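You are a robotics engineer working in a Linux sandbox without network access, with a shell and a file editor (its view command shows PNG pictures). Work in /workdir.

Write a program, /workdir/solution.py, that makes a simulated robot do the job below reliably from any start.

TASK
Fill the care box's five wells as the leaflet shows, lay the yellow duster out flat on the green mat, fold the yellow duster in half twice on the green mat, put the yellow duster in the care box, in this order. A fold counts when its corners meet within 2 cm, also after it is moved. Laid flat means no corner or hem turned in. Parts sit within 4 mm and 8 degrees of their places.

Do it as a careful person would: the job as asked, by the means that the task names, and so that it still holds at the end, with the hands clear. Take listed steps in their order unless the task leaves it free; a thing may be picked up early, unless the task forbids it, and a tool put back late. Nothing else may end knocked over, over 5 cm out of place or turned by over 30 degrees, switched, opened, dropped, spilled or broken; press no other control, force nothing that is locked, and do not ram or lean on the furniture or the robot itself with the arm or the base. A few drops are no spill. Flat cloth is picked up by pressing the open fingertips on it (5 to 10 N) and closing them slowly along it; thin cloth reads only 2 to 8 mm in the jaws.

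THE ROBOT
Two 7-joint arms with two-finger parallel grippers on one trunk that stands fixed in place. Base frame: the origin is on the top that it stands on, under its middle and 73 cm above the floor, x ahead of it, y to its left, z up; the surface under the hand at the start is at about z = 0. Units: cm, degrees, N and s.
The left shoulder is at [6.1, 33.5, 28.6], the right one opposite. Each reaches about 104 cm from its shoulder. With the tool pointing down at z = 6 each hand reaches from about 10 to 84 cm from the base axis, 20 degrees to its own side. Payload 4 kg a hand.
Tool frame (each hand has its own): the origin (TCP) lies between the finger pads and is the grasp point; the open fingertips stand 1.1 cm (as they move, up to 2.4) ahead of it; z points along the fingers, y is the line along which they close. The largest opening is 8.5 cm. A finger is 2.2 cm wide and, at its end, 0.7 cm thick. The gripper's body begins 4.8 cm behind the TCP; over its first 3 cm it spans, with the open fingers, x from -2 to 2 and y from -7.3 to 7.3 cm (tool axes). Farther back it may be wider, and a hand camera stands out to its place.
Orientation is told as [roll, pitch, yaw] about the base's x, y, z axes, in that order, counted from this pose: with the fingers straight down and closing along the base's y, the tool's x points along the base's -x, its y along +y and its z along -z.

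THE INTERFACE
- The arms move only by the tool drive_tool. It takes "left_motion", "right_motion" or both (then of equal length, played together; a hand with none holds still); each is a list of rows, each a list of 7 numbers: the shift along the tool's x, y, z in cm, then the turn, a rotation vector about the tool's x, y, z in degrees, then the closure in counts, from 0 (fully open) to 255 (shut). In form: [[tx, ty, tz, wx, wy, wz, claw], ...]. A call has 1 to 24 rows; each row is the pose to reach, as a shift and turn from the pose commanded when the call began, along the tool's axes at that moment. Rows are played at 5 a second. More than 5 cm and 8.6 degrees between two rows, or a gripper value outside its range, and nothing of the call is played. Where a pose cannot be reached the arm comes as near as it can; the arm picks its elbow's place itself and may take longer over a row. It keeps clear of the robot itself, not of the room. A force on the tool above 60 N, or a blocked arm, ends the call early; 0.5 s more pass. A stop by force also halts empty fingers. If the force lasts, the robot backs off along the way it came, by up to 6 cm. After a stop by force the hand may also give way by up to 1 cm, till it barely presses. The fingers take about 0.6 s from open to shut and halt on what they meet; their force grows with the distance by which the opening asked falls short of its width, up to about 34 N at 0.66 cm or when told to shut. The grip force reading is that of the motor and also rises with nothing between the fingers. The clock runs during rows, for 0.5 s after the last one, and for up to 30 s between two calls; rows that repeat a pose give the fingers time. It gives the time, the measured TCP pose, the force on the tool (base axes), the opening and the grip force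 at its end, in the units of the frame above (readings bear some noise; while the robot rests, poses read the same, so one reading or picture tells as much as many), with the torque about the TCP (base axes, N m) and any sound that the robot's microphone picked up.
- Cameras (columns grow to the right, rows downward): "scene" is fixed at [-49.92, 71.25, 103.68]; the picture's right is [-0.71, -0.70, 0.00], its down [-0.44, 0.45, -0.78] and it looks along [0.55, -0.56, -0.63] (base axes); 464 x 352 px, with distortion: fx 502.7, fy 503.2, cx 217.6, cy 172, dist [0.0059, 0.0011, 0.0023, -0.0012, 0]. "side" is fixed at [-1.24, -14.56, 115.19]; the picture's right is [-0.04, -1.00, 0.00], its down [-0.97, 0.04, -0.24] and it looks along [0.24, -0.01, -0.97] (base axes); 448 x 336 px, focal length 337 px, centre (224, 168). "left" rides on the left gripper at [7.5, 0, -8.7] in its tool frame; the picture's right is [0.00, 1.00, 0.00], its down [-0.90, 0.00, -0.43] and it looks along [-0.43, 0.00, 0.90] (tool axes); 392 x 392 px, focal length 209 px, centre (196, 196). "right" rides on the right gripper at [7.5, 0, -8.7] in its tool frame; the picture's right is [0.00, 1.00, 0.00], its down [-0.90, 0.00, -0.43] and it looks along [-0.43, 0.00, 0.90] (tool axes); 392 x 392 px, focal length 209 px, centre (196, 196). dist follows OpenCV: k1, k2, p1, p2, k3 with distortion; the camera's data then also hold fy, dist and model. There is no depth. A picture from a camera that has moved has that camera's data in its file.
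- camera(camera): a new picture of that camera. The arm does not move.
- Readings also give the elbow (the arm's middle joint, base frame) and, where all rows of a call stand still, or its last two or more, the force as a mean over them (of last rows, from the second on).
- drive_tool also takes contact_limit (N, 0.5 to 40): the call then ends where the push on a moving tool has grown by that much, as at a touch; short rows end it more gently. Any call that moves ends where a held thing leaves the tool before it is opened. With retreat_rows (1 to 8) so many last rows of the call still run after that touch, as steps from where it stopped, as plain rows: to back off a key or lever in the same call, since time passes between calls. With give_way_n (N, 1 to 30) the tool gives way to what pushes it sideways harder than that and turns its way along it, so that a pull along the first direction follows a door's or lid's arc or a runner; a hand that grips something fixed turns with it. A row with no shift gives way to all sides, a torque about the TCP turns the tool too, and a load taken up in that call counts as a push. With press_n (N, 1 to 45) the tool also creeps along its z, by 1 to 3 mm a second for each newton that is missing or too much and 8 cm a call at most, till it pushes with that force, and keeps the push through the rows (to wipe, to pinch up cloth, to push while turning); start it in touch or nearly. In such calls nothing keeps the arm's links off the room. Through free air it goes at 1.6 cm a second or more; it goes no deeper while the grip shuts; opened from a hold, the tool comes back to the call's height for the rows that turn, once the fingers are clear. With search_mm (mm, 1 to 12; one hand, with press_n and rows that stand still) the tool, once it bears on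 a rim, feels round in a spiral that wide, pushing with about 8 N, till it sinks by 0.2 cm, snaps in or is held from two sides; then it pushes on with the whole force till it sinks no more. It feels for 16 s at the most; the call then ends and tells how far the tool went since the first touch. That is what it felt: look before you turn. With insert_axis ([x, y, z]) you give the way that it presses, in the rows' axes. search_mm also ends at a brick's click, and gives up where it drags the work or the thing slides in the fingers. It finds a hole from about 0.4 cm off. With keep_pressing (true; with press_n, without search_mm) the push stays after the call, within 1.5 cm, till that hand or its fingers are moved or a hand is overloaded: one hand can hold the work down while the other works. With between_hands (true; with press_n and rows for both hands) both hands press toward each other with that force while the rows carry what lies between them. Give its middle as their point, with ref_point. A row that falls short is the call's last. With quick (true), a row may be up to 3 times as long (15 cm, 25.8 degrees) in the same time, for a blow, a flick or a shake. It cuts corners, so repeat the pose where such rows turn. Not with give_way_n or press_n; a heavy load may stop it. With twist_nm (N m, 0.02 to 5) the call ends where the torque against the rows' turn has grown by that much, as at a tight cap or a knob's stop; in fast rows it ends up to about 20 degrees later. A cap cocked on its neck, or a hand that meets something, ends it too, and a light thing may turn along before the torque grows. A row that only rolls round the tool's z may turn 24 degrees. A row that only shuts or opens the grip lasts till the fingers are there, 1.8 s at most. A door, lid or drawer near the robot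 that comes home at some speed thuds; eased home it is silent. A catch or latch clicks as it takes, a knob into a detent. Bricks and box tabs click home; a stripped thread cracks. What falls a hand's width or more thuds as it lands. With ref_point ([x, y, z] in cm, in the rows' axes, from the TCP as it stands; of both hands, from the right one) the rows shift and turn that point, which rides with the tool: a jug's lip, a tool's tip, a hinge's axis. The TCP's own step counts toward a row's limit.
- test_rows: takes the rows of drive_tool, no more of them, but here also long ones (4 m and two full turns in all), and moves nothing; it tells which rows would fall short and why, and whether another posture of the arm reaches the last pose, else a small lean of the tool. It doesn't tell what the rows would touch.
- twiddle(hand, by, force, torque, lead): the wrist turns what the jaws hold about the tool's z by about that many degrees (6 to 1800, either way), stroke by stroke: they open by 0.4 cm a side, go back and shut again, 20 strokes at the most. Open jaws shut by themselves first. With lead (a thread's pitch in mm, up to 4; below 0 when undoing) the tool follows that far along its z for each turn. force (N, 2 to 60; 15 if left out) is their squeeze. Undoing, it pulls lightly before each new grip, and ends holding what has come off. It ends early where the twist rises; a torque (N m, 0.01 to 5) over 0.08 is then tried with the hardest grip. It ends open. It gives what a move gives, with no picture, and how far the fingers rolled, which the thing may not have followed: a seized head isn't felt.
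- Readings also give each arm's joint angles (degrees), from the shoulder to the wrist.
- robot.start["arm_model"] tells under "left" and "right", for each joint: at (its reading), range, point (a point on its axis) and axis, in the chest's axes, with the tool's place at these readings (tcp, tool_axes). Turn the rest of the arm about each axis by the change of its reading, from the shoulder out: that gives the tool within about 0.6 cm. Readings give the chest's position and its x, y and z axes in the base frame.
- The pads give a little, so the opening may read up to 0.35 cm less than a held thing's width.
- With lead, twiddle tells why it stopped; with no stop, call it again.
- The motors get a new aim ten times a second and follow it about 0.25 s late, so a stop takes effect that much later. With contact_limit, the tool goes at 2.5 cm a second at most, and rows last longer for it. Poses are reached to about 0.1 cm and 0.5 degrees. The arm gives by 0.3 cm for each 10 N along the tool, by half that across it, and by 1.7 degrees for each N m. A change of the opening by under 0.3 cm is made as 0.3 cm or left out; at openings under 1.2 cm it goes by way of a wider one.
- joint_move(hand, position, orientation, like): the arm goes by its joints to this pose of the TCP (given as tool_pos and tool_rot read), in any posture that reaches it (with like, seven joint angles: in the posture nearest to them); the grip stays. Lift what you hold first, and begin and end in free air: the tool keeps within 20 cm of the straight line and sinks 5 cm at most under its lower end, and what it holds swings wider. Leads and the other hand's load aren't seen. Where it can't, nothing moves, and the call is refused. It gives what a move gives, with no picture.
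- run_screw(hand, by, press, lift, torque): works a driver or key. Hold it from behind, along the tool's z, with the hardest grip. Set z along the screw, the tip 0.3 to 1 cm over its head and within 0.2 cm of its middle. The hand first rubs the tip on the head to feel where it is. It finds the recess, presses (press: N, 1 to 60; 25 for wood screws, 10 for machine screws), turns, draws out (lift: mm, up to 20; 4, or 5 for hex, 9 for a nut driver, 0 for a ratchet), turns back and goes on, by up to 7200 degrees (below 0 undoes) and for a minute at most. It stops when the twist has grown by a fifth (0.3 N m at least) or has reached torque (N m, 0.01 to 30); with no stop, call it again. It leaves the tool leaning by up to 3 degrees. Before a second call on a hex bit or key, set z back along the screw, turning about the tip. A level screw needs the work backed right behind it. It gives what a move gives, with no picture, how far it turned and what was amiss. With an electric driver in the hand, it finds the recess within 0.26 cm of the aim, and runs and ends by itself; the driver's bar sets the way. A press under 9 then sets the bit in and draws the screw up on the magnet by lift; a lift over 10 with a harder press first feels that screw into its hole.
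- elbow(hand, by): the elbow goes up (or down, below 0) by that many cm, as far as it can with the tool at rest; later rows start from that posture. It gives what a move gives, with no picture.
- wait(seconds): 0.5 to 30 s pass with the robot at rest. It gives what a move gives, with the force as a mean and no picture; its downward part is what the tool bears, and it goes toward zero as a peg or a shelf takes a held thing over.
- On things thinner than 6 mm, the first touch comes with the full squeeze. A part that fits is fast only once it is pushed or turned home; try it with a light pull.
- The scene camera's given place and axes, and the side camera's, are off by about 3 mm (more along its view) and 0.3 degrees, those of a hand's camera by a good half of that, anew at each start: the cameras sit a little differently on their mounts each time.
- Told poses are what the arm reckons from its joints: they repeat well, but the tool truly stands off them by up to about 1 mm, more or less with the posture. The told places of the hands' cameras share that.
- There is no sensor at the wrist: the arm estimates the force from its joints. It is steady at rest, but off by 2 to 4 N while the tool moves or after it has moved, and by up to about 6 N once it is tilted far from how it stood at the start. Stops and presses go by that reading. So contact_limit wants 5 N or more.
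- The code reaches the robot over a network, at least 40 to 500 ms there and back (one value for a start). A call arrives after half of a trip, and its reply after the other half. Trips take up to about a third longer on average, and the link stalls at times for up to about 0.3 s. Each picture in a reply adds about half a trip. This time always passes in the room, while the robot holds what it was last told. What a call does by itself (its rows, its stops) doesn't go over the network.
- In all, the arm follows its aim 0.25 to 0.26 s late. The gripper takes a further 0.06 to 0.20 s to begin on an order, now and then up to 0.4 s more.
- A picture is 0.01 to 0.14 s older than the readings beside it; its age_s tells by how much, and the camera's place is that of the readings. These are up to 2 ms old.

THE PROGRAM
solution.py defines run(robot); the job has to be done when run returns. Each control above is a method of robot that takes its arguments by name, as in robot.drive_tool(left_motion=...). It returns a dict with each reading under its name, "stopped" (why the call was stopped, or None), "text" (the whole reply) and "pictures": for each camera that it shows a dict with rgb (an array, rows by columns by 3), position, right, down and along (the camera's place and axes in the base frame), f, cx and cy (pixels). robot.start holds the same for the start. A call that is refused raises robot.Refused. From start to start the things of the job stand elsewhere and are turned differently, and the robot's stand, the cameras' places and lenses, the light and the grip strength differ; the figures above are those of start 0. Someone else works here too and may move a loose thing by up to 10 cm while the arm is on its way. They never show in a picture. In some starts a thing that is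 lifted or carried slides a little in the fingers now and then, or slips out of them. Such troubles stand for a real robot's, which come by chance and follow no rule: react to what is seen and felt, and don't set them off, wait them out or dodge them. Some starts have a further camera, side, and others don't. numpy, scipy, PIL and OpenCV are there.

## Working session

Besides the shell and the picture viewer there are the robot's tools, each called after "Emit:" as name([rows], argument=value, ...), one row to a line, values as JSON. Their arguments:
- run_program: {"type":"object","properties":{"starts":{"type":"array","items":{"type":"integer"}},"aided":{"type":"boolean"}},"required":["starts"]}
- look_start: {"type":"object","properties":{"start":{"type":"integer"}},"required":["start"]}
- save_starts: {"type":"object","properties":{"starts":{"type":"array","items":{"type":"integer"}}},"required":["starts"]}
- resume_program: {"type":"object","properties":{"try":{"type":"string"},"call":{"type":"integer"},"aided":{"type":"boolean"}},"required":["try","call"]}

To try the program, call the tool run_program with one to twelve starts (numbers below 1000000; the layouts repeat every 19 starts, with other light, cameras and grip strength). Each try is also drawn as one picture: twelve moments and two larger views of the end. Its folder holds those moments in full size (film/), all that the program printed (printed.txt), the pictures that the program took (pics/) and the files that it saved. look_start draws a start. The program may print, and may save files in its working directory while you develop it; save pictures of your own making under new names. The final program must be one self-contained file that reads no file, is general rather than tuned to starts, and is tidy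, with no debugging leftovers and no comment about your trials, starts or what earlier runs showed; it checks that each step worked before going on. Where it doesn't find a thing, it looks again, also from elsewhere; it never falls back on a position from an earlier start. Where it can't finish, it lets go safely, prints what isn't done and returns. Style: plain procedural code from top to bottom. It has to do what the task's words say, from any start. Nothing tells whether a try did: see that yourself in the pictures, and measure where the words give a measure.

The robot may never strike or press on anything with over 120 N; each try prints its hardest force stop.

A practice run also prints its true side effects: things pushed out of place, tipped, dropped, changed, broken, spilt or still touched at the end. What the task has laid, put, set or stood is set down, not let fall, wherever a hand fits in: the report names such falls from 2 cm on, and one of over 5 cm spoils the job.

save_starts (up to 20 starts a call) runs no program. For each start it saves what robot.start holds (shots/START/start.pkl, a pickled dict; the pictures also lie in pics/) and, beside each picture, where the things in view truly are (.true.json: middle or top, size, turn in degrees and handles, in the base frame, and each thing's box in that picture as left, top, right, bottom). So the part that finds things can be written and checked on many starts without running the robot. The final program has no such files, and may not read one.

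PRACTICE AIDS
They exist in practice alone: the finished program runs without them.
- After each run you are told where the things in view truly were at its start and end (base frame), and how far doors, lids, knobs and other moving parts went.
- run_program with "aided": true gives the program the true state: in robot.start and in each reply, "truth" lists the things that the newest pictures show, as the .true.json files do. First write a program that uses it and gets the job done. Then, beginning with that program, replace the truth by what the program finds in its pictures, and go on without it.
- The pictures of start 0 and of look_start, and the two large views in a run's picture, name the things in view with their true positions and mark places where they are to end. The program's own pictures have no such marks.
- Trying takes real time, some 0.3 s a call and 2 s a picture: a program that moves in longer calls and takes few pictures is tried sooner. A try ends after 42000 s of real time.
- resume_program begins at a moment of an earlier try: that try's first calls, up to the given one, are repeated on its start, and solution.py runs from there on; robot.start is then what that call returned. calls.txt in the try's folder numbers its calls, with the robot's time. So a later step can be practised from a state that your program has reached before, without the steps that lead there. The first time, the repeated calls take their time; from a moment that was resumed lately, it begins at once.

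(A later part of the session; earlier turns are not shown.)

```bash
cd /workdir; cat s/cloth.py
```

```text
# ---------------------------------------------------------------- seeing the duster

SIDE = 31.2                                 # of the duster
NEAREST = 15.0                              # hanging cloth is clear of the robot's feet from here on
THIN, TWO_LAYERS = 0.1, 0.3                 # the least that the jaws read on it
CELL, PACE = 0.2, 0.25                      # grain of a top view; step along an outline


def on_mat(x, y, z=0):
    return S['mat'][0] + turn(UP, S['mat'][1]) @ [x, y, z]


def on_cloth(place, layers=1):
    return at(place, floor_under(place[None])[0] + 0.25 * layers - 0.1)


def yellow(rgb):
    r, g, b = np.moveaxis(blur(rgb, 0.8), -1, 0)
    excess = (r + g) / 2 - b
    purity = excess / (r + 10)
    core = (purity > 0.45) & (g > 0.65 * r) & (g < 1.05 * r) & (excess > 40)
    if core.sum() < 50:
        return core
    return (r > 0.97 * g) & (g > 0.65 * r) & ((excess > 0.5 * np.median(excess[core])) | (purity > 0.42) & (excess > 25))


def trace(pic, centre, z=0.4):
    """The duster in a picture: its outline counterclockwise, how creased it looks along that, and whether all is in view."""
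    steps = np.arange(-44, 44, CELL)
    places = np.stack(np.meshgrid(centre[0] + steps, centre[1] + steps, [z], indexing='ij'), axis=-1)[:, :, 0]
    uv = project(pic, places)
    rgb, shown = sample(pic['rgb'].astype(np.float32), uv), sample(pic['open'], uv) > 0.9
    mask = cv2.morphologyEx((yellow(rgb) & shown).astype(np.uint8), cv2.MORPH_CLOSE, np.ones((3, 3)))
    loop = max(cv2.findContours(mask, cv2.RETR_EXTERNAL, cv2.CHAIN_APPROX_NONE)[0], key=cv2.contourArea, default=None)
    if loop is None or cv2.contourArea(loop) * CELL ** 2 < 60:
        return None
    inner = cv2.erode(cv2.drawContours(np.zeros_like(mask), [loop], 0, 1, -1), np.ones((5, 5))).astype(np.float32)

    def local_mean(image, cm):
        return blur(image * inner, cm / CELL) / (blur(inner, cm / CELL) + 1e-6)

    tone = np.log(rgb + 25)
    creases = local_mean(sum(np.abs(local_mean(t, 0.3) - local_mean(t, 1.2)) for t in (tone[..., 1], tone[..., 2])), 2)
    cells = tuple(loop[::-1, 0, ::-1].T)
    line = ndimage.gaussian_filter1d(np.column_stack([places[cells], creases[cells]]), 1.5, axis=0, mode='wrap')
    line = line if area(line) > 0 else line[::-1]
    run = np.cumsum(np.linalg.norm((line - np.roll(line, 1, 0))[:, :2], axis=1))
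    line = np.stack([np.interp(np.arange(0, run[-1], PACE), run, column, period=run[-1]) for column in line.T], axis=1)
    return dict(outline=line[:, :3] * [1, 1, 0], creases=line[:, 3], whole=cv2.erode(shown * np.uint8(1), np.ones((5, 5)))[cells].all())


def area(outline):
    return float(np.sum(outline[:, 0] * np.roll(outline[:, 1], -1) - outline[:, 1] * np.roll(outline[:, 0], -1)) / 2)


def bends(outline, near, far):
    """At each point of an outline: the inner angle between the stretches near to far cm either way, and its middle heading."""
    back, on = (np.roll(outline, s * int(far / PACE), 0) - np.roll(outline, s * int(near / PACE), 0) for s in (1, -1))
    angle = np.degrees(np.arctan2(np.cross(on, back)[:, 2], (on * back).sum(axis=1))) % 360
    return angle, np.degrees(np.arctan2(on[:, 1], on[:, 0])) + angle / 2


def tips(outline):
    angle = bends(outline, 0, 2)[0]
    return np.flatnonzero((angle == ndimage.minimum_filter1d(angle, 21, mode='wrap')) & (angle < 145))


def rectangle(outline):
    """The least rectangle round an outline: its middle, its yaw, its depth along that and its width."""
    yaw = (cv2.minAreaRect(outline[:, :2].astype(np.float32))[2] + 45) % 90 - 45
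    local = outline @ turn(UP, yaw)
    return turn(UP, yaw) @ (local.max(axis=0) + local.min(axis=0)) / 2, yaw, *np.ptp(local, axis=0)[:2]


def corners(outline):
    """Where the lines along an outline's four sides meet: far left, near left, near right, far right."""
    ends = np.linalg.norm(frame(*rectangle(outline), 0, 99)[:, None] - outline, axis=2).argmin(axis=1)
    lines = []
    for a, b in zip(np.roll(ends, 1), ends):
        run = outline[(a + np.arange(10, max((b - a) % len(outline) - 10, 12))) % len(outline), :2]
        normal = np.linalg.svd(run - run.mean(axis=0))[2][1]
        lines.append([*normal, -normal @ run.mean(axis=0)])
    meets = np.cross(lines, np.roll(lines, -1, 0))
    return meets / (meets[:, 2:] + 1e-9) * [1, 1, 0]


def measures(outline):
    """An outline's sides (far, left, near, right), and how far it stays from each of their corners."""
    points = corners(outline)
    return np.linalg.norm(points - np.roll(points, 1, 0), axis=1), np.linalg.norm(points[:, None] - outline, axis=2).min(axis=1)


def lies_on_mat(outline):
    return np.abs((outline - S['mat'][0]) @ turn(UP, S['mat'][1]))[:, :2].max() < 21


def stand_by(hand):
    """Takes a hand off the mat."""
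    if hand == 'left':
        park(hand)
    else:
        travel(hand, leaning(hand, at([24, S['mat'][0][1] - 36], 24), 0))


def look_at_duster(centre, height=52, hand='left', tag='look'):
    """The whole duster from above. Looks from other places till it is in view."""
    z, elsewhere = max(centre[2], 0.4), [on_mat(-4, 26), on_mat(0, 0), on_mat(2, -30), on_mat(10, 24), on_mat(-16, 40)]
    for attempt in range(8):
        stand_by(other(hand))
        pose = eye_pose(hand, at(centre, height), 0, 8)
        shape = pose and travel(hand, pose) and trace(picture(hand, tag), centre, z)
        if shape and (shape['whole'] or attempt > 2):
            du(tag); log('area %.0f' % area(shape['outline']), 'sides, cuts', *(m.round(1) for m in measures(shape['outline'])))  #D
            for either in HANDS:
                straighten(either)
            return shape
        log('LOOK AGAIN', centre, bool(pose), bool(shape))  #D
        centre = rectangle(shape['outline'])[0] if shape else elsewhere[attempt % len(elsewhere)]
        hand, height = 'left' if centre[1] > on_mat(0, -20)[1] else 'right', min(height + 10, 52)
    raise Failed('the duster is nowhere to be seen')


# ---------------------------------------------------------------- holding cloth

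def at_tips(tip, R):
    """The pose in which the lowest edge of the fingertips is at the height of tip."""
    return tip - TIP * R[:, 2] + 1.1 * abs(R[2, 0]) * UP, R


def leaning(hand, tip, yaw, away=ORIGIN):
    """A pose for the fingertips, the wrist leaning by the vector away (degrees) and along the arm as its reach needs."""
    base = Rot.from_rotvec(np.cross(UP, away), degrees=True).as_matrix() @ downward(yaw)
    side, best = np.cross(tip - SHOULDER[hand], UP), (-np.inf, None)
    for angle in sorted(range(-44, 70, 2), key=abs):
        pose = at_tips(tip, turn(side, angle) @ base)
        best = max(best, (slack(hand, *pose), pose), key=lambda b: b[0])
        if best[0] > 1:
            break
    return best[1]


def limbs(hand, p, R):
    """Balls (x, y, z, radius) that cover a hand, its camera and its arm."""
    local = np.array([[0, 1.6, 0, 1.6], [0, -1.6, 0, 1.6], [0, 3.5, -5.5, 2.8], [0, -3.5, -5.5, 2.8], [7.5, 0, -10.5, 3.4],
                      *([0, 0, -z, 4.4] for z in (10, 15, 20, 25, WRIST))])
    q = np.radians(posture(hand, p, R)[0])
    wrist = p - WRIST * R[:, 2]
    elbow = SHOULDER[hand] + UPPER_ARM * (np.sin(q[1]) * way(heading(wrist - SHOULDER[hand])) + np.cos(q[1]) * UP)
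    return np.vstack([np.column_stack([p + local[:, :3] @ R.T, local[:, 3]]), np.linspace([*wrist, 4.6], [*elbow, 5], 6)[1:],
                      np.linspace([*elbow, 5], [*SHOULDER[hand], 5.5], 7)[1:]])


def hold_poses(hand, grip, keys):
    """A hand's poses for keys (middle, spin, widening) of a pair of hands; grip is its (offset from their middle, yaw)."""
    offset, yaw = grip
    span, poses = 2 * np.linalg.norm(offset), []
    for middle, spin, more in keys:
        out = turn(UP, spin) @ offset * 2 / max(span, 1)
        tip = middle + out * (span + more) / 2
        across = np.clip(1.8 * (tip[1] - 12), 0, 36) * np.clip((tip[2] - 1.2) / 7, 0, 1) * (hand == 'right') * out[0] ** 2
        poses.append(leaning(hand, tip, yaw + spin, out * np.clip(1.5 * (25 - span - more), 0, 19) + across * way(-90)))
    return poses


def pinch_choices(hand, spot, middle, keys, points):
    """The ways for a hand to pinch at a spot (place, closing line, strictness) and to follow keys, as (cost, pose, yaw, balls)."""
    place, closing, strictness = spot
    choices = []
    for yaw in closing + 90 + np.arange(0, 360, 15):
        cost = strictness * abs(wrap(2 * (yaw - closing - 90))) / 2
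        later = hold_poses(hand, (at(place - middle, 0), yaw), keys) if cost < 100 else None
        if later is None or any(slack(hand, *pose) < 0 or clearance(*pose, 4, points) < 0.5 for pose in later):
            continue
        rolls = [posture(hand, *pose)[0][6] for pose in later]
        for tilt in (0, 8, -8, 16, -16, 24, -24, 32, -32, 40):
            p, R = at_tips(place, downward(yaw, tilt))
            roll = np.array([posture(hand, p, R)[0][6]] + rolls)
            if (min(slack(hand, p + z * UP, R) for z in (0, 7)) >= 0 and np.abs(np.diff(roll)).max(initial=0) < 170
                    and clearance(p, R, 5, points) > 0.5):
                strain = abs(tilt) + 0.04 * np.abs(roll).max() + 0.5 * max(0, np.abs(roll).max() - 130)
                choices.append((cost + strain, (p, R), yaw, [limbs(hand, *pose) for pose in [(p, R)] + later]))
    return sorted(choices, key=lambda choice: choice[0])[:70]


def pinch_plans(spots, lift, lay, margin=5):
    """Ways for one hand or both to pinch at spots and to follow the keys of lift and lay clear of each other.

    The cheapest comes first; each of the others has a wrist turned differently.
    """
    middle, points = np.mean([spot[0] for spot in spots.values()], axis=0), obstacles()
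    choices = [pinch_choices(hand, spot, middle, [lift[-1], lay[-1]], points) for hand, spot in spots.items()]
    if not all(choices):
        return
    costs = sum(np.meshgrid(*([choice[0] for choice in c] for c in choices), indexing='ij'))
    yaws = np.array(np.meshgrid(*([choice[2] for choice in c] for c in choices), indexing='ij'))
    if len(choices) == 2:
        a, b = (np.array([choice[3] for choice in c]) for c in choices)
        room = np.array([(np.linalg.norm(balls[:, :, None, :3] - b[:, :, None, :, :3], axis=-1)
                          - balls[:, :, None, 3] - b[:, :, None, :, 3]).min(axis=(1, 2, 3)) for balls in a])
        costs = costs + np.where(room < 1.5, np.inf, 8 * np.maximum(0, margin - room))
    for _ in range(4):
        if costs.min() < np.inf:
            best = {hand: c[k] for hand, c, k in zip(spots, choices, np.unravel_index(np.argmin(costs), costs.shape))}
            yield dict(cost=costs.min(), lift=lift, lay=lay, poses={hand: choice[1] for hand, choice in best.items()},
                       grips={hand: (at(spots[hand][0] - middle, 0), choice[2]) for hand, choice in best.items()})
            costs[np.all([np.abs(wrap(y - choice[2])) < 40 for y, choice in zip(yaws, best.values())], axis=0)] = np.inf


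def reach_down(plan, gap):
    """Sets the fingertips just above the cloth, if the arms can follow the whole plan. Returns whether it did."""
    poses = plan['poses']
    log('GRIPS', *(p + TIP * R[:, 2] for p, R in poses.values()), 'cost %.0f spin %.0f' % (plan['cost'], plan['lift'][-1][1]), *[(round(wrap(g[1])), round(np.degrees(np.arcsin(poses[h][1][2, 0])))) for h, g in plan['grips'].items()])  #D
    ways = {}
    for hand, (p, R) in poses.items():
        beside = p + 9 * UP + unit(SHOULDER[hand] * [0, 1, 0]) * 10 * (len(poses) - 1)
        path = next(ways_to(hand, (beside if slack(hand, beside, R) > 0 else p + 9 * UP, R)), None)
        if path is None:
            return False
        ways[hand] = path[:-1] + [(p + 6 * UP, R, claw(gap))]
    return (reachable({hand: path + [poses[hand]] + hold_poses(hand, plan['grips'][hand], plan['lift'] + plan['lay'])
                       for hand, path in ways.items()})
            and move(ways, hold=2) and move({hand: [(p + 0.3 * UP, R)] for hand, (p, R) in poses.items()}, step=2.5))


def first_reached(plans, gap):
    return next((plan for plan in plans if reach_down(plan, gap)), None)


def pinch(hands, gap, force, pinning=None):
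    """Presses the open fingertips on the cloth, shuts them along it and lifts a little.

    With pinning, a direction for each hand, the finger on that side stays where it is and the other sweeps up to it.
    """
    for wait in (3, 0, 0):
        shares = [0] * wait + list(np.linspace(0, 1, 7)[1:]) + [1]
        closures = [claw(gap * (1 - f)) for f in shares[:-2]] + [SHUT] * 2
        if play({hand: [(S['aim'][hand][0] + f * gap / 2 * (pinning[hand] if pinning else 0), S['aim'][hand][1], c)
                        for f, c in zip(shares, closures)] for hand in hands}, press_n=force):
            break
        gap = max(reading(hand, 'finger_gap') for hand in hands)
    pinched = [reading(hand, 'finger_gap') for hand in hands]  #D
    play({hand: [(measured(hand)[0] + z * UP, S['aim'][hand][1], SHUT) for z in (0.2, 0.2, 0.7, 1.4, 2.2, 2.2)] for hand in hands})
    log('pinched', pinched, [reading(hand, 'finger_gap') for hand in hands], 'gap %.1f F %.0f' % (gap, force))  #D


def holds_cloth(hands):
    return all(reading(hand, 'finger_gap') > THIN for hand in hands)


def release(hands, gap=4.5):
    stay(hands, [claw(gap)] * 7, [0, 0, 0, 1, 3, 6, 10])


def take_cloth(poses, centre, gap, force):
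    """Pinches the cloth in each hand; one that finds none tries again farther in. Returns whether all hold some."""
    pinch(list(poses), gap, force)
    for hand, (p, R) in poses.items():
        for attempt in (1, 2, 3):
            if reading(hand, 'finger_gap') < 1.5 * THIN:
                stay([hand], [claw(gap + 0.3 * attempt)] * 3, [-0.8, -0.8, 0.5])
                move({hand: [(p + 0.5 * attempt * way(heading(centre - p)) + 0.3 * UP, R)]}, step=1)
                pinch([hand], gap + 0.3 * attempt, force + 2)
    if holds_cloth(poses):
        return True
    release(list(poses))
    return False


def swing(grips, keys, step=4.5, **options):
    """Takes the hands through keys (middle, spin, widening), also if one loses the cloth. Returns whether they got through."""
    fine = [keys[0]]
    for a, b in zip(keys, keys[1:]):
        count = int(np.ceil(max(np.linalg.norm(b[0] - a[0]) / 9, abs(b[1] - a[1]) / 20, abs(b[2] - a[2]) / 6, 0.1)))
        fine += [[u + (v - u) * (k + 1) / count for u, v in zip(a, b)] for k in range(count)]
    ways = {hand: hold_poses(hand, grip, fine) for hand, grip in grips.items()}
    for _ in range(3):
        if move(ways, step=step, **options):
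            return True
        if 'left the tool' not in S['last']['text'] or 'contact_limit' in options:
            break
        nearest = np.argmin(sum(np.linalg.norm([p - S['aim'][hand][0] for p, R in ways[hand]], axis=1) for hand in ways))
        ways = {hand: path[nearest:] for hand, path in ways.items()}
    return False


def lift_keys(start, top, spin, more=0):
    """Keys from the table up to top, turning by spin on the way."""
    return [(at(start, 8), 0, 0), (at(0.7 * start + 0.3 * top, 0.75 * top[2] + 1), 0.3 * spin, 0),
            (at(0.3 * start + 0.7 * top, top[2] + 1), 0.7 * spin, more), (top, spin, more)]


def lay_way(end, toward, length, run):
    """Places through which the top of a hanging cloth goes, so that its lower hem trails and it comes to lie straight."""
    return [at(end - s * way(toward), z) for s, z in ((run, length + 2.5), (run - 1, length + 0.9), (run - 9, length - 1.5), (3.5, 2.6), (0, 1.1))]


def lay_plans(spots, places, spin, more=0, margin=5):
    start = np.mean([spot[0] for spot in spots.values()], axis=0)
    return pinch_plans(spots, lift_keys(start, places[0], spin, more), [(place, spin, more) for place in places[1:]], margin)


def lay(grips, keys):
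    """Draws the hanging cloth down onto the table."""
    if not swing(grips, keys, step=3.2):
        swing(grips, keys[-1:], step=3.2)


# ---------------------------------------------------------------- spreading the duster

def tip_spot(outline, index):
    """A place for a pinch just inside a point of the outline, and the heading inward there."""
    angle, inward = (values[index] for values in bends(outline, 0.75, 4))
    depth = np.clip(1.7 / np.sin(np.radians(min(angle, 180)) / 2), 1.9, 3)
    return on_cloth(outline[index] + depth * way(inward)), inward


def hem_spot(outline, index, sense, depth, strictness):
    """A spot for a pinch across the edge that leaves a point of the outline counterclockwise (sense 1) or clockwise."""
    angle = bends(outline, 0.75, 4)[0][index]
    if angle < 65:
        place, inward = tip_spot(outline, index)
        return place, inward, 0.3
    run = outline[(index + sense * np.arange(4, 20)) % len(outline)]
    along = unit(run[-4:].mean(axis=0) - run[:4].mean(axis=0))
    inward = sense * np.cross(UP, along)
    start = run.mean(axis=0) + along * (along @ (outline[index] - run.mean(axis=0)))
    aside = np.clip(1.7 + depth / np.tan(np.radians(min(angle, 120))), 0.5, 3)
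    return on_cloth(start + aside * along + depth * inward), heading(inward), strictness


def thin_ends(shape):
    """Points of the outline that stand out and look like one layer; the best first."""
    outline = shape['outline']
    merit = np.linalg.norm(outline - outline.mean(axis=0), axis=1) - 200 * shape['creases']
    merit -= [max([0] + [9 - dist(point, place) for place in S['held']]) for point in outline]
    peaks = np.flatnonzero(merit == ndimage.maximum_filter1d(merit, 41, mode='wrap'))
    near = [min(tips(outline), key=lambda k: dist(outline[k], outline[peak]), default=peak) for peak in peaks]
    return [k if dist(outline[k], outline[peak]) < 3 else peak
            for _, k, peak in sorted(zip(-merit[peaks], near, peaks))]


def drag_out(shape):
    """Hangs the duster from one point and trails it across the mat, so that a corner comes last. Returns whether it did."""
    outline = shape['outline']
    places = [on_mat(2, y, z) for y, z in ((33, 45), (14, 32), (-11, 3), (-14, 1.2))]
    for index in thin_ends(shape)[:4]:
        place, inward = tip_spot(outline, index)
        plans = [plan for sense in (1, -1) for plan in lay_plans({'left': hem_spot(outline, index, sense, 2.3, 0.5)}, places, 0)]
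        plan = first_reached(sorted(plans, key=lambda plan: plan['cost'])[:3], 3.6)
        if plan:
            S.update(held=[place], trail=90, repeats=0)
            if not take_cloth(plan['poses'], outline.mean(axis=0), 3.6, 7):
                return False
            swing(plan['grips'], plan['lift'], hold=1)
            lay(plan['grips'], [(on_mat(2, 25, 41), 0, 0)] + plan['lay'])
            release(['left'])
            S['held'] = [places[-1]]
            return True
    return False


def hem_pairs(shape):
    """Stretches (cost, from, to) of the outline that may be a hem, with a corner at one end at least; the likeliest first."""
    outline, count, ends = shape['outline'], len(shape['outline']), tips(shape['outline'])
    doubt = 100 * shape['creases'] + 10
    doubt[ends] += np.minimum(0.3 * np.abs(bends(outline, 0, 2)[0][ends] - 100), 9) - 10
    depth = outline @ way(S['trail'])
    doubt[ends] -= 4 * (depth[ends] > depth.max() - 3)
    pairs = set()
    for a in ends:
        for sense in (1, -1):
            options = []
            for steps in range(int(14 / PACE), min(int(40 / PACE), count // 2)):
                run = (a + sense * np.arange(steps + 1)) % count
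                b, chord = run[-1], outline[run[-1]] - outline[a]
                span = np.linalg.norm(chord)
                if 15 < span < 33.5 and (b in ends or steps % 6 == 0):
                    bulge = sense * np.cross(outline[run] - outline[a], chord / span)[:, 2]
                    held = sum(any(dist(outline[k], place) < 7 for place in S['held']) for k in (a, b))
                    parallel = abs(chord @ way(S['trail'])) < 0.5 * span
                    cost = (doubt[a] + doubt[b] + 0.5 * min(doubt[a], doubt[b]) + 3 * bulge.max() - 3 * bulge.min()
                            + max(0, 30.5 - span) + (0, 0, 12)[held] + 5 * S['repeats'] * parallel * (span < 29.5)
                            + 15 * sum(dist(outline[k], place) < 5 for k in (a, b) for place in S['missed']))
                    options.append((round(cost, 1), *(a, b)[::sense]))
            pairs.update(sorted(options)[:1])
    return sorted(pairs)


def hem_plans(outline, a, b, depth):
    """The ways for both hands to take a stretch of the outline and to lay the duster out behind it, the stretch leading."""
    out = heading(outline[b] - outline[a]) - 90
    spots = [hem_spot(outline, k, sense, depth, 0.8 if area(outline) > 0.55 * SIDE ** 2 else 0.5) for k, sense in ((a, 1), (b, -1))]
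    span = dist(spots[0][0], spots[1][0])
    length = float(np.hypot(27.7, max(0, 27 - span)))
    for toward, (right, left) in ((0, spots), (180, spots[::-1])):
        spin = wrap(toward - out)
        x = max(on_mat(13.5, 0)[0], NEAREST + length + 9) if toward == 0 else max(on_mat(-13.5, 0)[0], NEAREST + 6)
        places = lay_way(at([x, on_mat(0, max(span, 24) / 2 - 14)[1]], 0), toward, length, length + 9)
        for plan in lay_plans({'left': left, 'right': right}, places, spin) if abs(spin) < 125 else ():
            yield dict(plan, cost=plan['cost'] + 0.1 * abs(spin), span=span, toward=toward, ends=outline[[a, b]])


def draw_taut(plan):
    """Moves the left hand away from the right one till the cloth pulls on that. Returns by how much."""
    top, spin, _ = plan['lift'][-1]
    most, rest = 33 - plan['span'], reading('right', 'wrist_force')[1]
    p, R = measured('left')
    for _ in range(3):
        done = swing({'left': plan['grips']['left']}, [(top + most / 2 * way(90), spin, most)], step=0.5, contact_limit=5)
        pull = reading('right', 'wrist_force')[1] - rest
        log('pull %.1f' % pull, [reading(h, 'finger_gap') for h in HANDS])  #D
        if done or pull > 1.3 or not holds_cloth(HANDS):
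            break
    after = measured('left')
    more = (after[0] + TIP * after[1][:, 2] - p - TIP * R[:, 2])[1]
    log('taut %.1f -> %.1f' % (plan['span'], plan['span'] + more))  #D
    return more - 0.8


def leave_hem(toward):
    """Opens the jaws on a hem that they have laid. If they are square to it they first tip it outward."""
    square = holds_cloth(HANDS) and all(abs(S['aim'][hand][1][0, 1]) > 0.9 for hand in HANDS)
    tipping = turn(way(toward - 90), 25 * square)
    move({hand: [at_tips(at(p + TIP * R[:, 2], 1.05), tipping @ R)] for hand, (p, R) in S['aim'].items()}, step=0.7)
    out = tipping @ way(toward) * square
    play({hand: [(p + gap / 2 * out + z * UP, R, claw(gap)) for gap, z in zip([1.5, 3] + [4.5] * 6, (0, 0, 0, 0, 1, 3, 6, 10))]
          for hand, (p, R) in S['aim'].items()})


def smooth_corners(outline):
    """Strokes the corners flat, two at a time: the inner finger holds the cloth down, the outer one slides out over the corner."""
    points = corners(outline)
    gaps = [1.3] * 2 + list(np.linspace(1.3, 6.8, 10)) + [6.8] * 2
    for pair in ((0, 3), (1, 2)):
        outs = {hand: unit(points[k] - points.mean(axis=0)) for hand, k in zip(HANDS, pair)}
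        spots = {hand: (on_cloth(points[k] - 5.5 * outs[hand]), heading(outs[hand]), 2) for hand, k in zip(HANDS, pair)}
        keys = [(at(spots['left'][0] + spots['right'][0], 16) / 2, 0, 0)]
        if first_reached(pinch_plans(spots, keys, keys), gaps[0]):
            play({hand: [(p + (gap - gaps[0]) / 2 * outs[hand] - 0.15 * max(0, gap - 4) * UP, R, claw(gap)) for gap in gaps]
                  for hand, (p, R) in S['aim'].items()}, press_n=4)
            stay(HANDS, [claw(gaps[-1])] * 4, [1, 3, 6, 10])


def lay_out(shape, gap, force, inset):
    """Lifts the duster by its likeliest hem, draws that taut and lays the rest out behind it. Returns whether it did."""
    outline, plans = shape['outline'], []
    for cost, a, b in hem_pairs(shape)[:5]:
        if sum(rank < cost for rank, plan in plans) < 6:
            plans += [(cost + 0.08 * plan['cost'], plan) for plan in hem_plans(outline, a, b, gap / 2 + inset)]
    plan = first_reached((plan for _, plan in sorted(plans, key=lambda p: p[0])[:12]), gap)
    if plan is None:
        return False
    log('LAY span %.1f to %d' % (plan['span'], plan['toward']), 'var', gap, force, inset)  #D
    if not take_cloth(plan['poses'], outline.mean(axis=0), gap, force):
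        S['missed'] += list(plan['ends'])
        return False
    swing(plan['grips'], plan['lift'], hold=2)
    more = draw_taut(plan) if plan['span'] < 26.8 and holds_cloth(HANDS) else np.clip(27.9 - plan['span'], 0.2, 0.6)
    du('hang')  #D
    lay(plan['grips'], [(at(place, max(place[2], 2.3)) + more / 2 * way(90), spin, more) for place, spin, _ in plan['lay']])
    du('laid')  #D
    leave_hem(plan['toward'])
    S.update(held=[measured(hand)[0] for hand in HANDS], trail=plan['toward'] + 180, missed=[],
             repeats=(S['repeats'] if abs(plan['lift'][-1][1]) < 40 else 0) + 1)
    return True


def is_flat(outline, allowance):
    sides, cuts = measures(outline)
    return (sides.min() > 30 - allowance and cuts.max() < 0.9 + allowance and area(outline) > 940 - 25 * allowance
            and lies_on_mat(outline))


def spread(shape):
    """Lays the duster out flat on the mat. Returns its outline.

    Where a lay brings no gain the jaws had several layers, so the next one takes another bite.
    """
    S.update(held=[], missed=[], trail=90, repeats=0)
    bites = ((4.2, 7, 0.3), (2.8, 5, 0), (3, 4, 1.2))
    lays = stalls = smoothings = 0
    for _ in range(30):
        if area(shape['outline']) > 915 and measures(shape['outline'])[0].min() > 29:
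            smooth_corners(shape['outline'])
            shape = look_at_duster(on_mat(0, 0), tag='smooth')
            if is_flat(shape['outline'], min(0.1 * smoothings, 0.4)):
                return shape['outline']
            smoothings += 1
        share = area(shape['outline']) / SIDE ** 2
        hang = share < 0.45 and lays % 4 == 0 or len(S['missed']) > 4
        done = drag_out(shape) if hang else lay_out(shape, *(bites[stalls * S['sense'] % 3] if share < 0.7 else (4.2, 7, -0.1)))
        if not done:
            S['missed'] += [ORIGIN]
        elif hang:
            S['missed'] = []
        lays = lays + done if share < 0.45 else 1
        shape = look_at_duster(on_mat(2, 5 * hang) if done else rectangle(shape['outline'])[0], tag='op')
        stalls = 0 if hang or area(shape['outline']) / SIDE ** 2 > share + 0.15 else stalls + 1
    raise Failed('the duster does not come to lie flat')
```

```bash
cd /workdir; cat s/vision.py s/places.py; cat dev/t22.py; cat dev/ld.py
```

```text
# ---------------------------------------------------------------- seeing

MAST = (((-3.8, -3.8, 4), (3.8, 3.8, 8)), ((-11, -2.7, 8), (6.5, 2.7, 11)),
        *(((-0.3 * z - 4, -2.2, 10 + z), (-0.3 * z + 2.5, 2.2, 15 + z)) for z in range(0, 30, 5)))


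def project(pic, points):
    d = np.asarray(points, float) - pic['position']
    depth = np.maximum(d @ pic['along'], 0.5)
    return np.stack([pic['cx'] + pic['f'] * (d @ pic['right']) / depth,
                     pic['cy'] + pic['f'] * (d @ pic['down']) / depth], axis=-1)


def sample(image, uv):
    """Values of an image at a table of picture positions; 0 outside."""
    uv = (uv - 0.5).astype(np.float32)
    return cv2.remap(image, uv[..., 0], uv[..., 1], cv2.INTER_LINEAR)


def blur(image, sigma):
    return cv2.GaussianBlur(image, (0, 0), sigma)


def between(x, low, high, soft):
    return np.clip(np.minimum(x - low, high - x) / soft + 0.5, 0, 1)


def cover(pic, points):
    """The part of a picture that a convex thing with these points covers."""
    mask, ahead = np.zeros(pic['rgb'].shape[:2], np.uint8), points[(points - pic['position']) @ pic['along'] > 0]
    if len(ahead):
        cv2.fillConvexPoly(mask, cv2.convexHull(project(pic, ahead).astype(np.int32)), 1)
    return mask > 0


def corners_of(low, high):
    return np.array([[x, y, z] for x in (low[0], high[0]) for y in (low[1], high[1]) for z in (low[2], high[2])])


def study(pic, pose, gap):
    """Adds to a hand camera's picture how much each pixel looks like each material, and where the robot hides the view."""
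    rgb = pic['rgb'].astype(np.float32)
    pic['tone'] = tone = np.log(blur(rgb, 0.7) + 8)
    red, blue, light = tone[..., 0] - tone[..., 1], tone[..., 2] - tone[..., 1], tone[..., 1]
    shade = np.clip(70 * np.log(rgb[..., 1] + 8) - 140, 0, 255).astype(np.uint8)
    speckle = blur(cv2.medianBlur(cv2.absdiff(shade, cv2.medianBlur(shade, 7)), 5).astype(np.float32), 1)
    tan = between(blur(red + blue, 1), -0.3, 0.075, 0.06) * between(blur(red - blue, 1), 0.12, 0.8, 0.1)
    gold = between(red, -0.08, 0.47, 0.08) * between(blue, -3, -0.38, 0.12)
    glare = between(red, -0.05, 0.07, 0.04) * between(light, 5.15, 9, 0.2) * np.interp(blue, [-0.25, -0.1, 0.04, 0.08], [1, 0.55, 0.55, 0])
    pic['maps'] = dict(
        sage=between(red, -0.3, -0.06, 0.06) * between(blue, -0.2, 0.09, 0.06),
        blue=between(blue, 0.095, 0.6, 0.08) * between(red, -0.4, 0.04, 0.06),
        gold=np.maximum(gold, glare).astype(np.float32),
        amber=between(red, 0.33, 1.5, 0.1) * between(blue, -3, -0.24, 0.12),
        white=between(red + blue, -0.16, 0.05, 0.06) * between(red - blue, -0.08, 0.28, 0.08) * between(light, 4.5, 9, 0.4),
        black=between(red, -0.1, 0.1, 0.06) * between(blue, -0.08, 0.16, 0.06) * between(light, 0, 4.9, 0.5),
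        cork=tan * between(speckle, 2.6, 99, 1.6) * between(blur(light, 1.5), 4.1, 9, 0.3),
        wood=tan * between(light, 4.7, 9, 0.3),
        green=between(red, -1, -0.25, 0.1) * between(blue, -0.4, 0.05, 0.06))
    tip = np.interp(gap, [4, 8.5], [TIP, 1.1])
    hidden = np.zeros(light.shape, bool)
    for s in (1, -1):
        for low, high in (((-1.2, s * gap / 2, tip - 3.8), (1.2, s * (gap / 2 + 0.9), tip + 0.1)),
                          ((-2, s * (gap / 2 + 0.2), -6), (1.7, s * 7.5, tip - 3.6)), ((-3, 0, -7), (2.2, s * 7.5, -4.8))):
            hidden |= cover(pic, corners_of(low, high) @ pose[1].T + pose[0])
    for low, high in MAST:
        hidden |= cover(pic, corners_of(low, high))
    pic['open'] = (~hidden).astype(np.float32)
    return pic


def climb(score, start, steps, rounds=5):
    """Pattern search for the best of score, which rates a whole table of guesses at once."""
    best, steps = np.array(start, float), np.array(steps, float)
    free = np.flatnonzero(steps)
    moves = np.zeros((3 ** len(free), len(best)))
    moves[:, free] = np.array(list(np.ndindex(*[3] * len(free)))) - 1
    moves = moves[np.argsort(np.abs(moves).sum(axis=1), kind='stable')]
    moves = moves[np.abs(moves).sum(axis=1) <= 2]
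    for _ in range(rounds):
        for _ in range(8):
            values = score(best + moves * steps)
            k = int(np.argmax(values))
            best = best + moves[k] * steps
            if k == 0:
                break
        steps = steps / 2
    return best, float(values[k])


# ---------------------------------------------------------------- finding the mat and the box

MAT_SIDE, MAT_TOP = 42.0, 0.2
BOX_LENGTH, BOX_WIDTH, BOX_RIM, BOX_WALL = 28.0, 25.0, 3.6, 0.8
INSERT_WIDTH = 6.2
WELL_TOP, WELL_ROW = 3.0, -10.11            # height of the wells' mouths; their row, from the box's middle
WELLS = ((9.2, 1.9), (4.0, 2.5), (-1.2, 1.8), (-5.7, 1.8))     # place along the row, radius
SLOT = (-9.8, 4.7, 2.6)                  # place along the row, length, width
ORIGIN = np.zeros(3)


def placed(points, poses):
    """Points of a level thing for each pose (x, y, yaw[, rise])."""
    c, s = np.cos(np.radians(poses[:, 2:3])), np.sin(np.radians(poses[:, 2:3]))
    x, y, z = points.T
    return np.stack([poses[:, :1] + c * x - s * y, poses[:, 1:2] + s * x + c * y, z + poses[:, 3:].sum(1, keepdims=True)], -1)


def grid(xs, ys, z):
    return np.array([[x, y, z] for x in xs for y in ys], float)


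def search_table(pics, material, inside, outside):
    """The pose (x, y, yaw) at which the points inside show the material and those outside do not, and how well."""
    points = np.vstack([inside, outside])
    signs = np.concatenate([np.full(len(inside), 1 / len(inside)), np.full(len(outside), -1 / len(outside))]) / 2
    votes = [blur((2 * pic['maps'][material] - 1) * pic['open'], 1.5) for pic in pics]

    def score(poses):
        world = placed(points, poses)
        return np.clip(sum(sample(v, project(pic, world)) for pic, v in zip(pics, votes)), -1, 1) @ signs

    poses = np.array([[x, y, a] for x in range(16, 66, 3) for y in range(-60, 62, 3) for a in range(-36, 37, 12)], float)
    return max((climb(score, pose, [1.5, 1.5, 4], 4) for pose in poses[np.argsort(-score(poses))[:4]]), key=lambda r: r[1])


def sides_of(loop):
    """The middles of a loop's sides and their outward directions."""
    outs = np.cross(np.roll(loop, -1, 0) - loop, UP)
    return (loop + np.roll(loop, -1, 0)) / 2, outs / np.linalg.norm(outs, axis=1, keepdims=True)


def fit_edges(pic, tint, edges, pose, step, hidden=False):
    """Shifts a level thing (x, y, yaw, rise) till the tint grows across its edges. Returns its pose and the contrast."""
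    points, across = edges
    pose = np.array(pose, float)
    free = cv2.erode(pic['open'] * ~np.asarray(hidden), np.ones((7, 7)), borderValue=0)
    weights = sample(free, project(pic, placed(points, pose[None])))[0]
    pixel = np.linalg.norm(at(pose, 0) - pic['position']) / pic['f']
    for reach in (step, step / 2, 0):
        image = blur(pic['tone'] @ np.float32(tint), max(0.6 * reach / pixel, 0.3))
        gap = max(reach, pixel) * across

        def score(poses):
            a, b = (sample(image, project(pic, placed(points + s * gap, poses))) for s in (1, -1))
            return np.tanh(3 * (a - b)) @ weights / max(weights.sum(), 1)

        size = max(reach / 2, 0.06)
        pose, contrast = climb(score, pose, [size, size, 2 * size, size * (reach < step)], 3)
    return pose, contrast


def clearest(pics, pose):
    """The picture that shows a place best."""
    return min(pics, key=lambda pic: np.linalg.norm(project(pic, at(pose, 0)) - [pic['cx'], 0.6 * pic['cy']]))


def find_mat(pics):
    inside = np.vstack([frame(ORIGIN, 0, side, side, MAT_TOP, 4) for side in (MAT_SIDE - 3, MAT_SIDE / 2)])
    pose, fit = search_table(pics, 'green', inside, frame(ORIGIN, 0, MAT_SIDE + 3, MAT_SIDE + 3, MAT_TOP, 4))
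    points, outs = sides_of(frame(ORIGIN, 0, MAT_SIDE, MAT_SIDE, MAT_TOP))
    pose = fit_edges(clearest(pics, pose), [-1, 1, 0], (points, -outs), [*pose, 0], 0.8)[0]
    return (at(pose, 0), float(pose[2])) if fit > 0.55 else None


def floor_under(points):
    """Height of what lies under points: the table, the mat, the box's floor or its insert."""
    z = np.zeros(len(points))
    for (centre, yaw), low, high, top in ((S['mat'], (-21, -21), (21, 21), MAT_TOP), (S['box'], (-14, -12.5), (14, 12.5), BOX_WALL),
                                          (S['box'], (-14, -12.5), (-7, 12.5), WELL_TOP)):
        local = (points[:, :2] - centre[:2]) @ turn(UP, yaw)[:2, :2]
        z[((local > low) & (local < high)).all(axis=1)] = top
    return z


def fit_box(pic, pose, step, hidden=False):
    """The box's pose (x, y, yaw, rise) from where its pale wood meets the table and the dark insert, and from the wells."""
    eye = (pic['position'] - at(pose, 0)) @ turn(UP, pose[2])
    wall, facing = sides_of(frame(ORIGIN, 0, BOX_LENGTH, BOX_WIDTH, BOX_RIM, 0.8))
    wall[((eye - wall) * facing).sum(axis=1) > 0, 2] = 0
    insert, outs = sides_of(frame([WELL_ROW, 0], 0, INSERT_WIDTH, BOX_WIDTH - 2 * BOX_WALL, WELL_TOP, 0.6))
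    beyond = ((eye - insert) * outs).sum(axis=1) > 0
    insert[beyond, 2] = np.where(outs[beyond, 0] > 0.5, BOX_WALL, BOX_RIM)
    mouths = [ring([WELL_ROW, along], radius, WELL_TOP, 40) for along, radius in WELLS]
    mouths.append(frame([WELL_ROW, SLOT[0]], 0, *SLOT[1:], WELL_TOP, 0.3))
    edges = [(wall, -facing), (insert, outs)] + [sides_of(mouth) for mouth in mouths]
    return fit_edges(pic, [0.5, 0.5, 0], [np.vstack(e) for e in zip(*edges)], [*pose[:3], 0], step, hidden)


def find_box(pics):
    inside = np.vstack([grid(range(-5, 13, 4), range(-10, 11, 4), 1.5),
                        frame(ORIGIN, 0, BOX_LENGTH - BOX_WALL, BOX_WIDTH - BOX_WALL, BOX_RIM, 4)])
    outside = np.vstack([grid((-11.5, -8.5), range(-10, 11, 2), WELL_TOP),
                         frame(ORIGIN, 0, BOX_LENGTH + 4, BOX_WIDTH + 4, 2, 3)])
    pose, fit = search_table(pics, 'wood', inside, outside)
    pose = fit_box(clearest(pics, pose), pose, 0.7)[0]
    return (at(pose, 0), float(pose[2])) if fit > 0.4 else None


# close top views of each own corner over time
exec(open('dev/t7.py').read().split("if __name__")[0])
rows=[]
for spec in sys.argv[1:]:
    run,k,a,b=spec.split(':'); k=int(k); row=[]
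    for f in files('runs/'+run,'op,smooth')[int(a):int(b)]:
        D=pickle.load(open(f,'rb')); pic=prep(D); t=[t for t in D['truth'] or [] if 'duster' in t['name']][0]
        c=t['own_corners'][k]; im,px=top(pic,c,6,1.0); s=200/im.shape[0]; q=px(c); im=cv2.resize(im,(200,200),interpolation=cv2.INTER_CUBIC); cv2.circle(im,(int(q[0]*s),int(q[1]*s)),2,(255,0,0),-1)
        cv2.putText(im,f.split('/')[-1][1:-4]+' z%.1f'%c[2],(3,12),0,.42,(255,255,255),1); row.append(im)
    rows+=row+[row[0]*0]*(9-len(row))
mont(rows,9,'v/a.png')
import pickle,glob,sys
sys.path.insert(0,'/workdir')
import solution as so, numpy as np
from solution import *
def load(f):
    d=pickle.load(open(f,'rb')); S['last']=d['read']
    cam=min(HANDS,key=lambda h:np.linalg.norm(measured(h)[0]-d['pic']['position']))
    d['pic']={k:(np.array(v) if isinstance(v,list) else v) for k,v in d['pic'].items()}
    return study(d['pic'],measured(cam),reading(cam,'finger_gap')),d
if __name__=='__main__':
  S['mat']=(np.array([34.5,28.5,0]),0); S['box']=(np.array([36,-8.5,0]),0)
  for n in ('12_over_blu','13_view','14_view'):
    pic,d=load('/workdir/runs/032_start28/p%s.pkl'%n)
    pose=np.array([[14.9,-25.3,2.8,0,0,0]])
    print(n,rate('blue pot',[pic],pose))
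    pl,no,ma=SKINS['blue pot',0.35]; P=pl+pose[0,:3]; vis=((pic['position']-P)*no).sum(1)>0
    uv=project(pic,P)[None]
    for z0,z1 in ((0,0.4),(0.4,0.8),(0.8,3.3),(3.3,4),(4,4.5),(4.5,5.59),(5.59,6)):
        k=vis&(P[:,2]>=z0)&(P[:,2]<z1)
        if k.any():
            t=np.median(sample(pic['tone'],uv)[0][k],axis=0)
            print('  ',z0,ma[k][0],'map %.2f'%sample(pic['maps'][ma[k][0]],uv)[0][k].mean(),'red %.2f blue %.2f light %.2f'%(t[0]-t[1],t[2]-t[1],t[1]))
```

```bash
cd /workdir; sed -i "s/for f in files('runs\/'+run,'op,smooth')\[/for f in list(files('runs\/'+run,'op,smooth'))[/" dev/t22.py; python3 dev/t22.py 032_start36:0:2:11 032_start36:2:2:11 032_start24:1:5:14 032_start24:3:5:14; ls -la v/a.png
```

```text
-rw-r--r-- 1 agent agent 1364895 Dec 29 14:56 v/a.png
```

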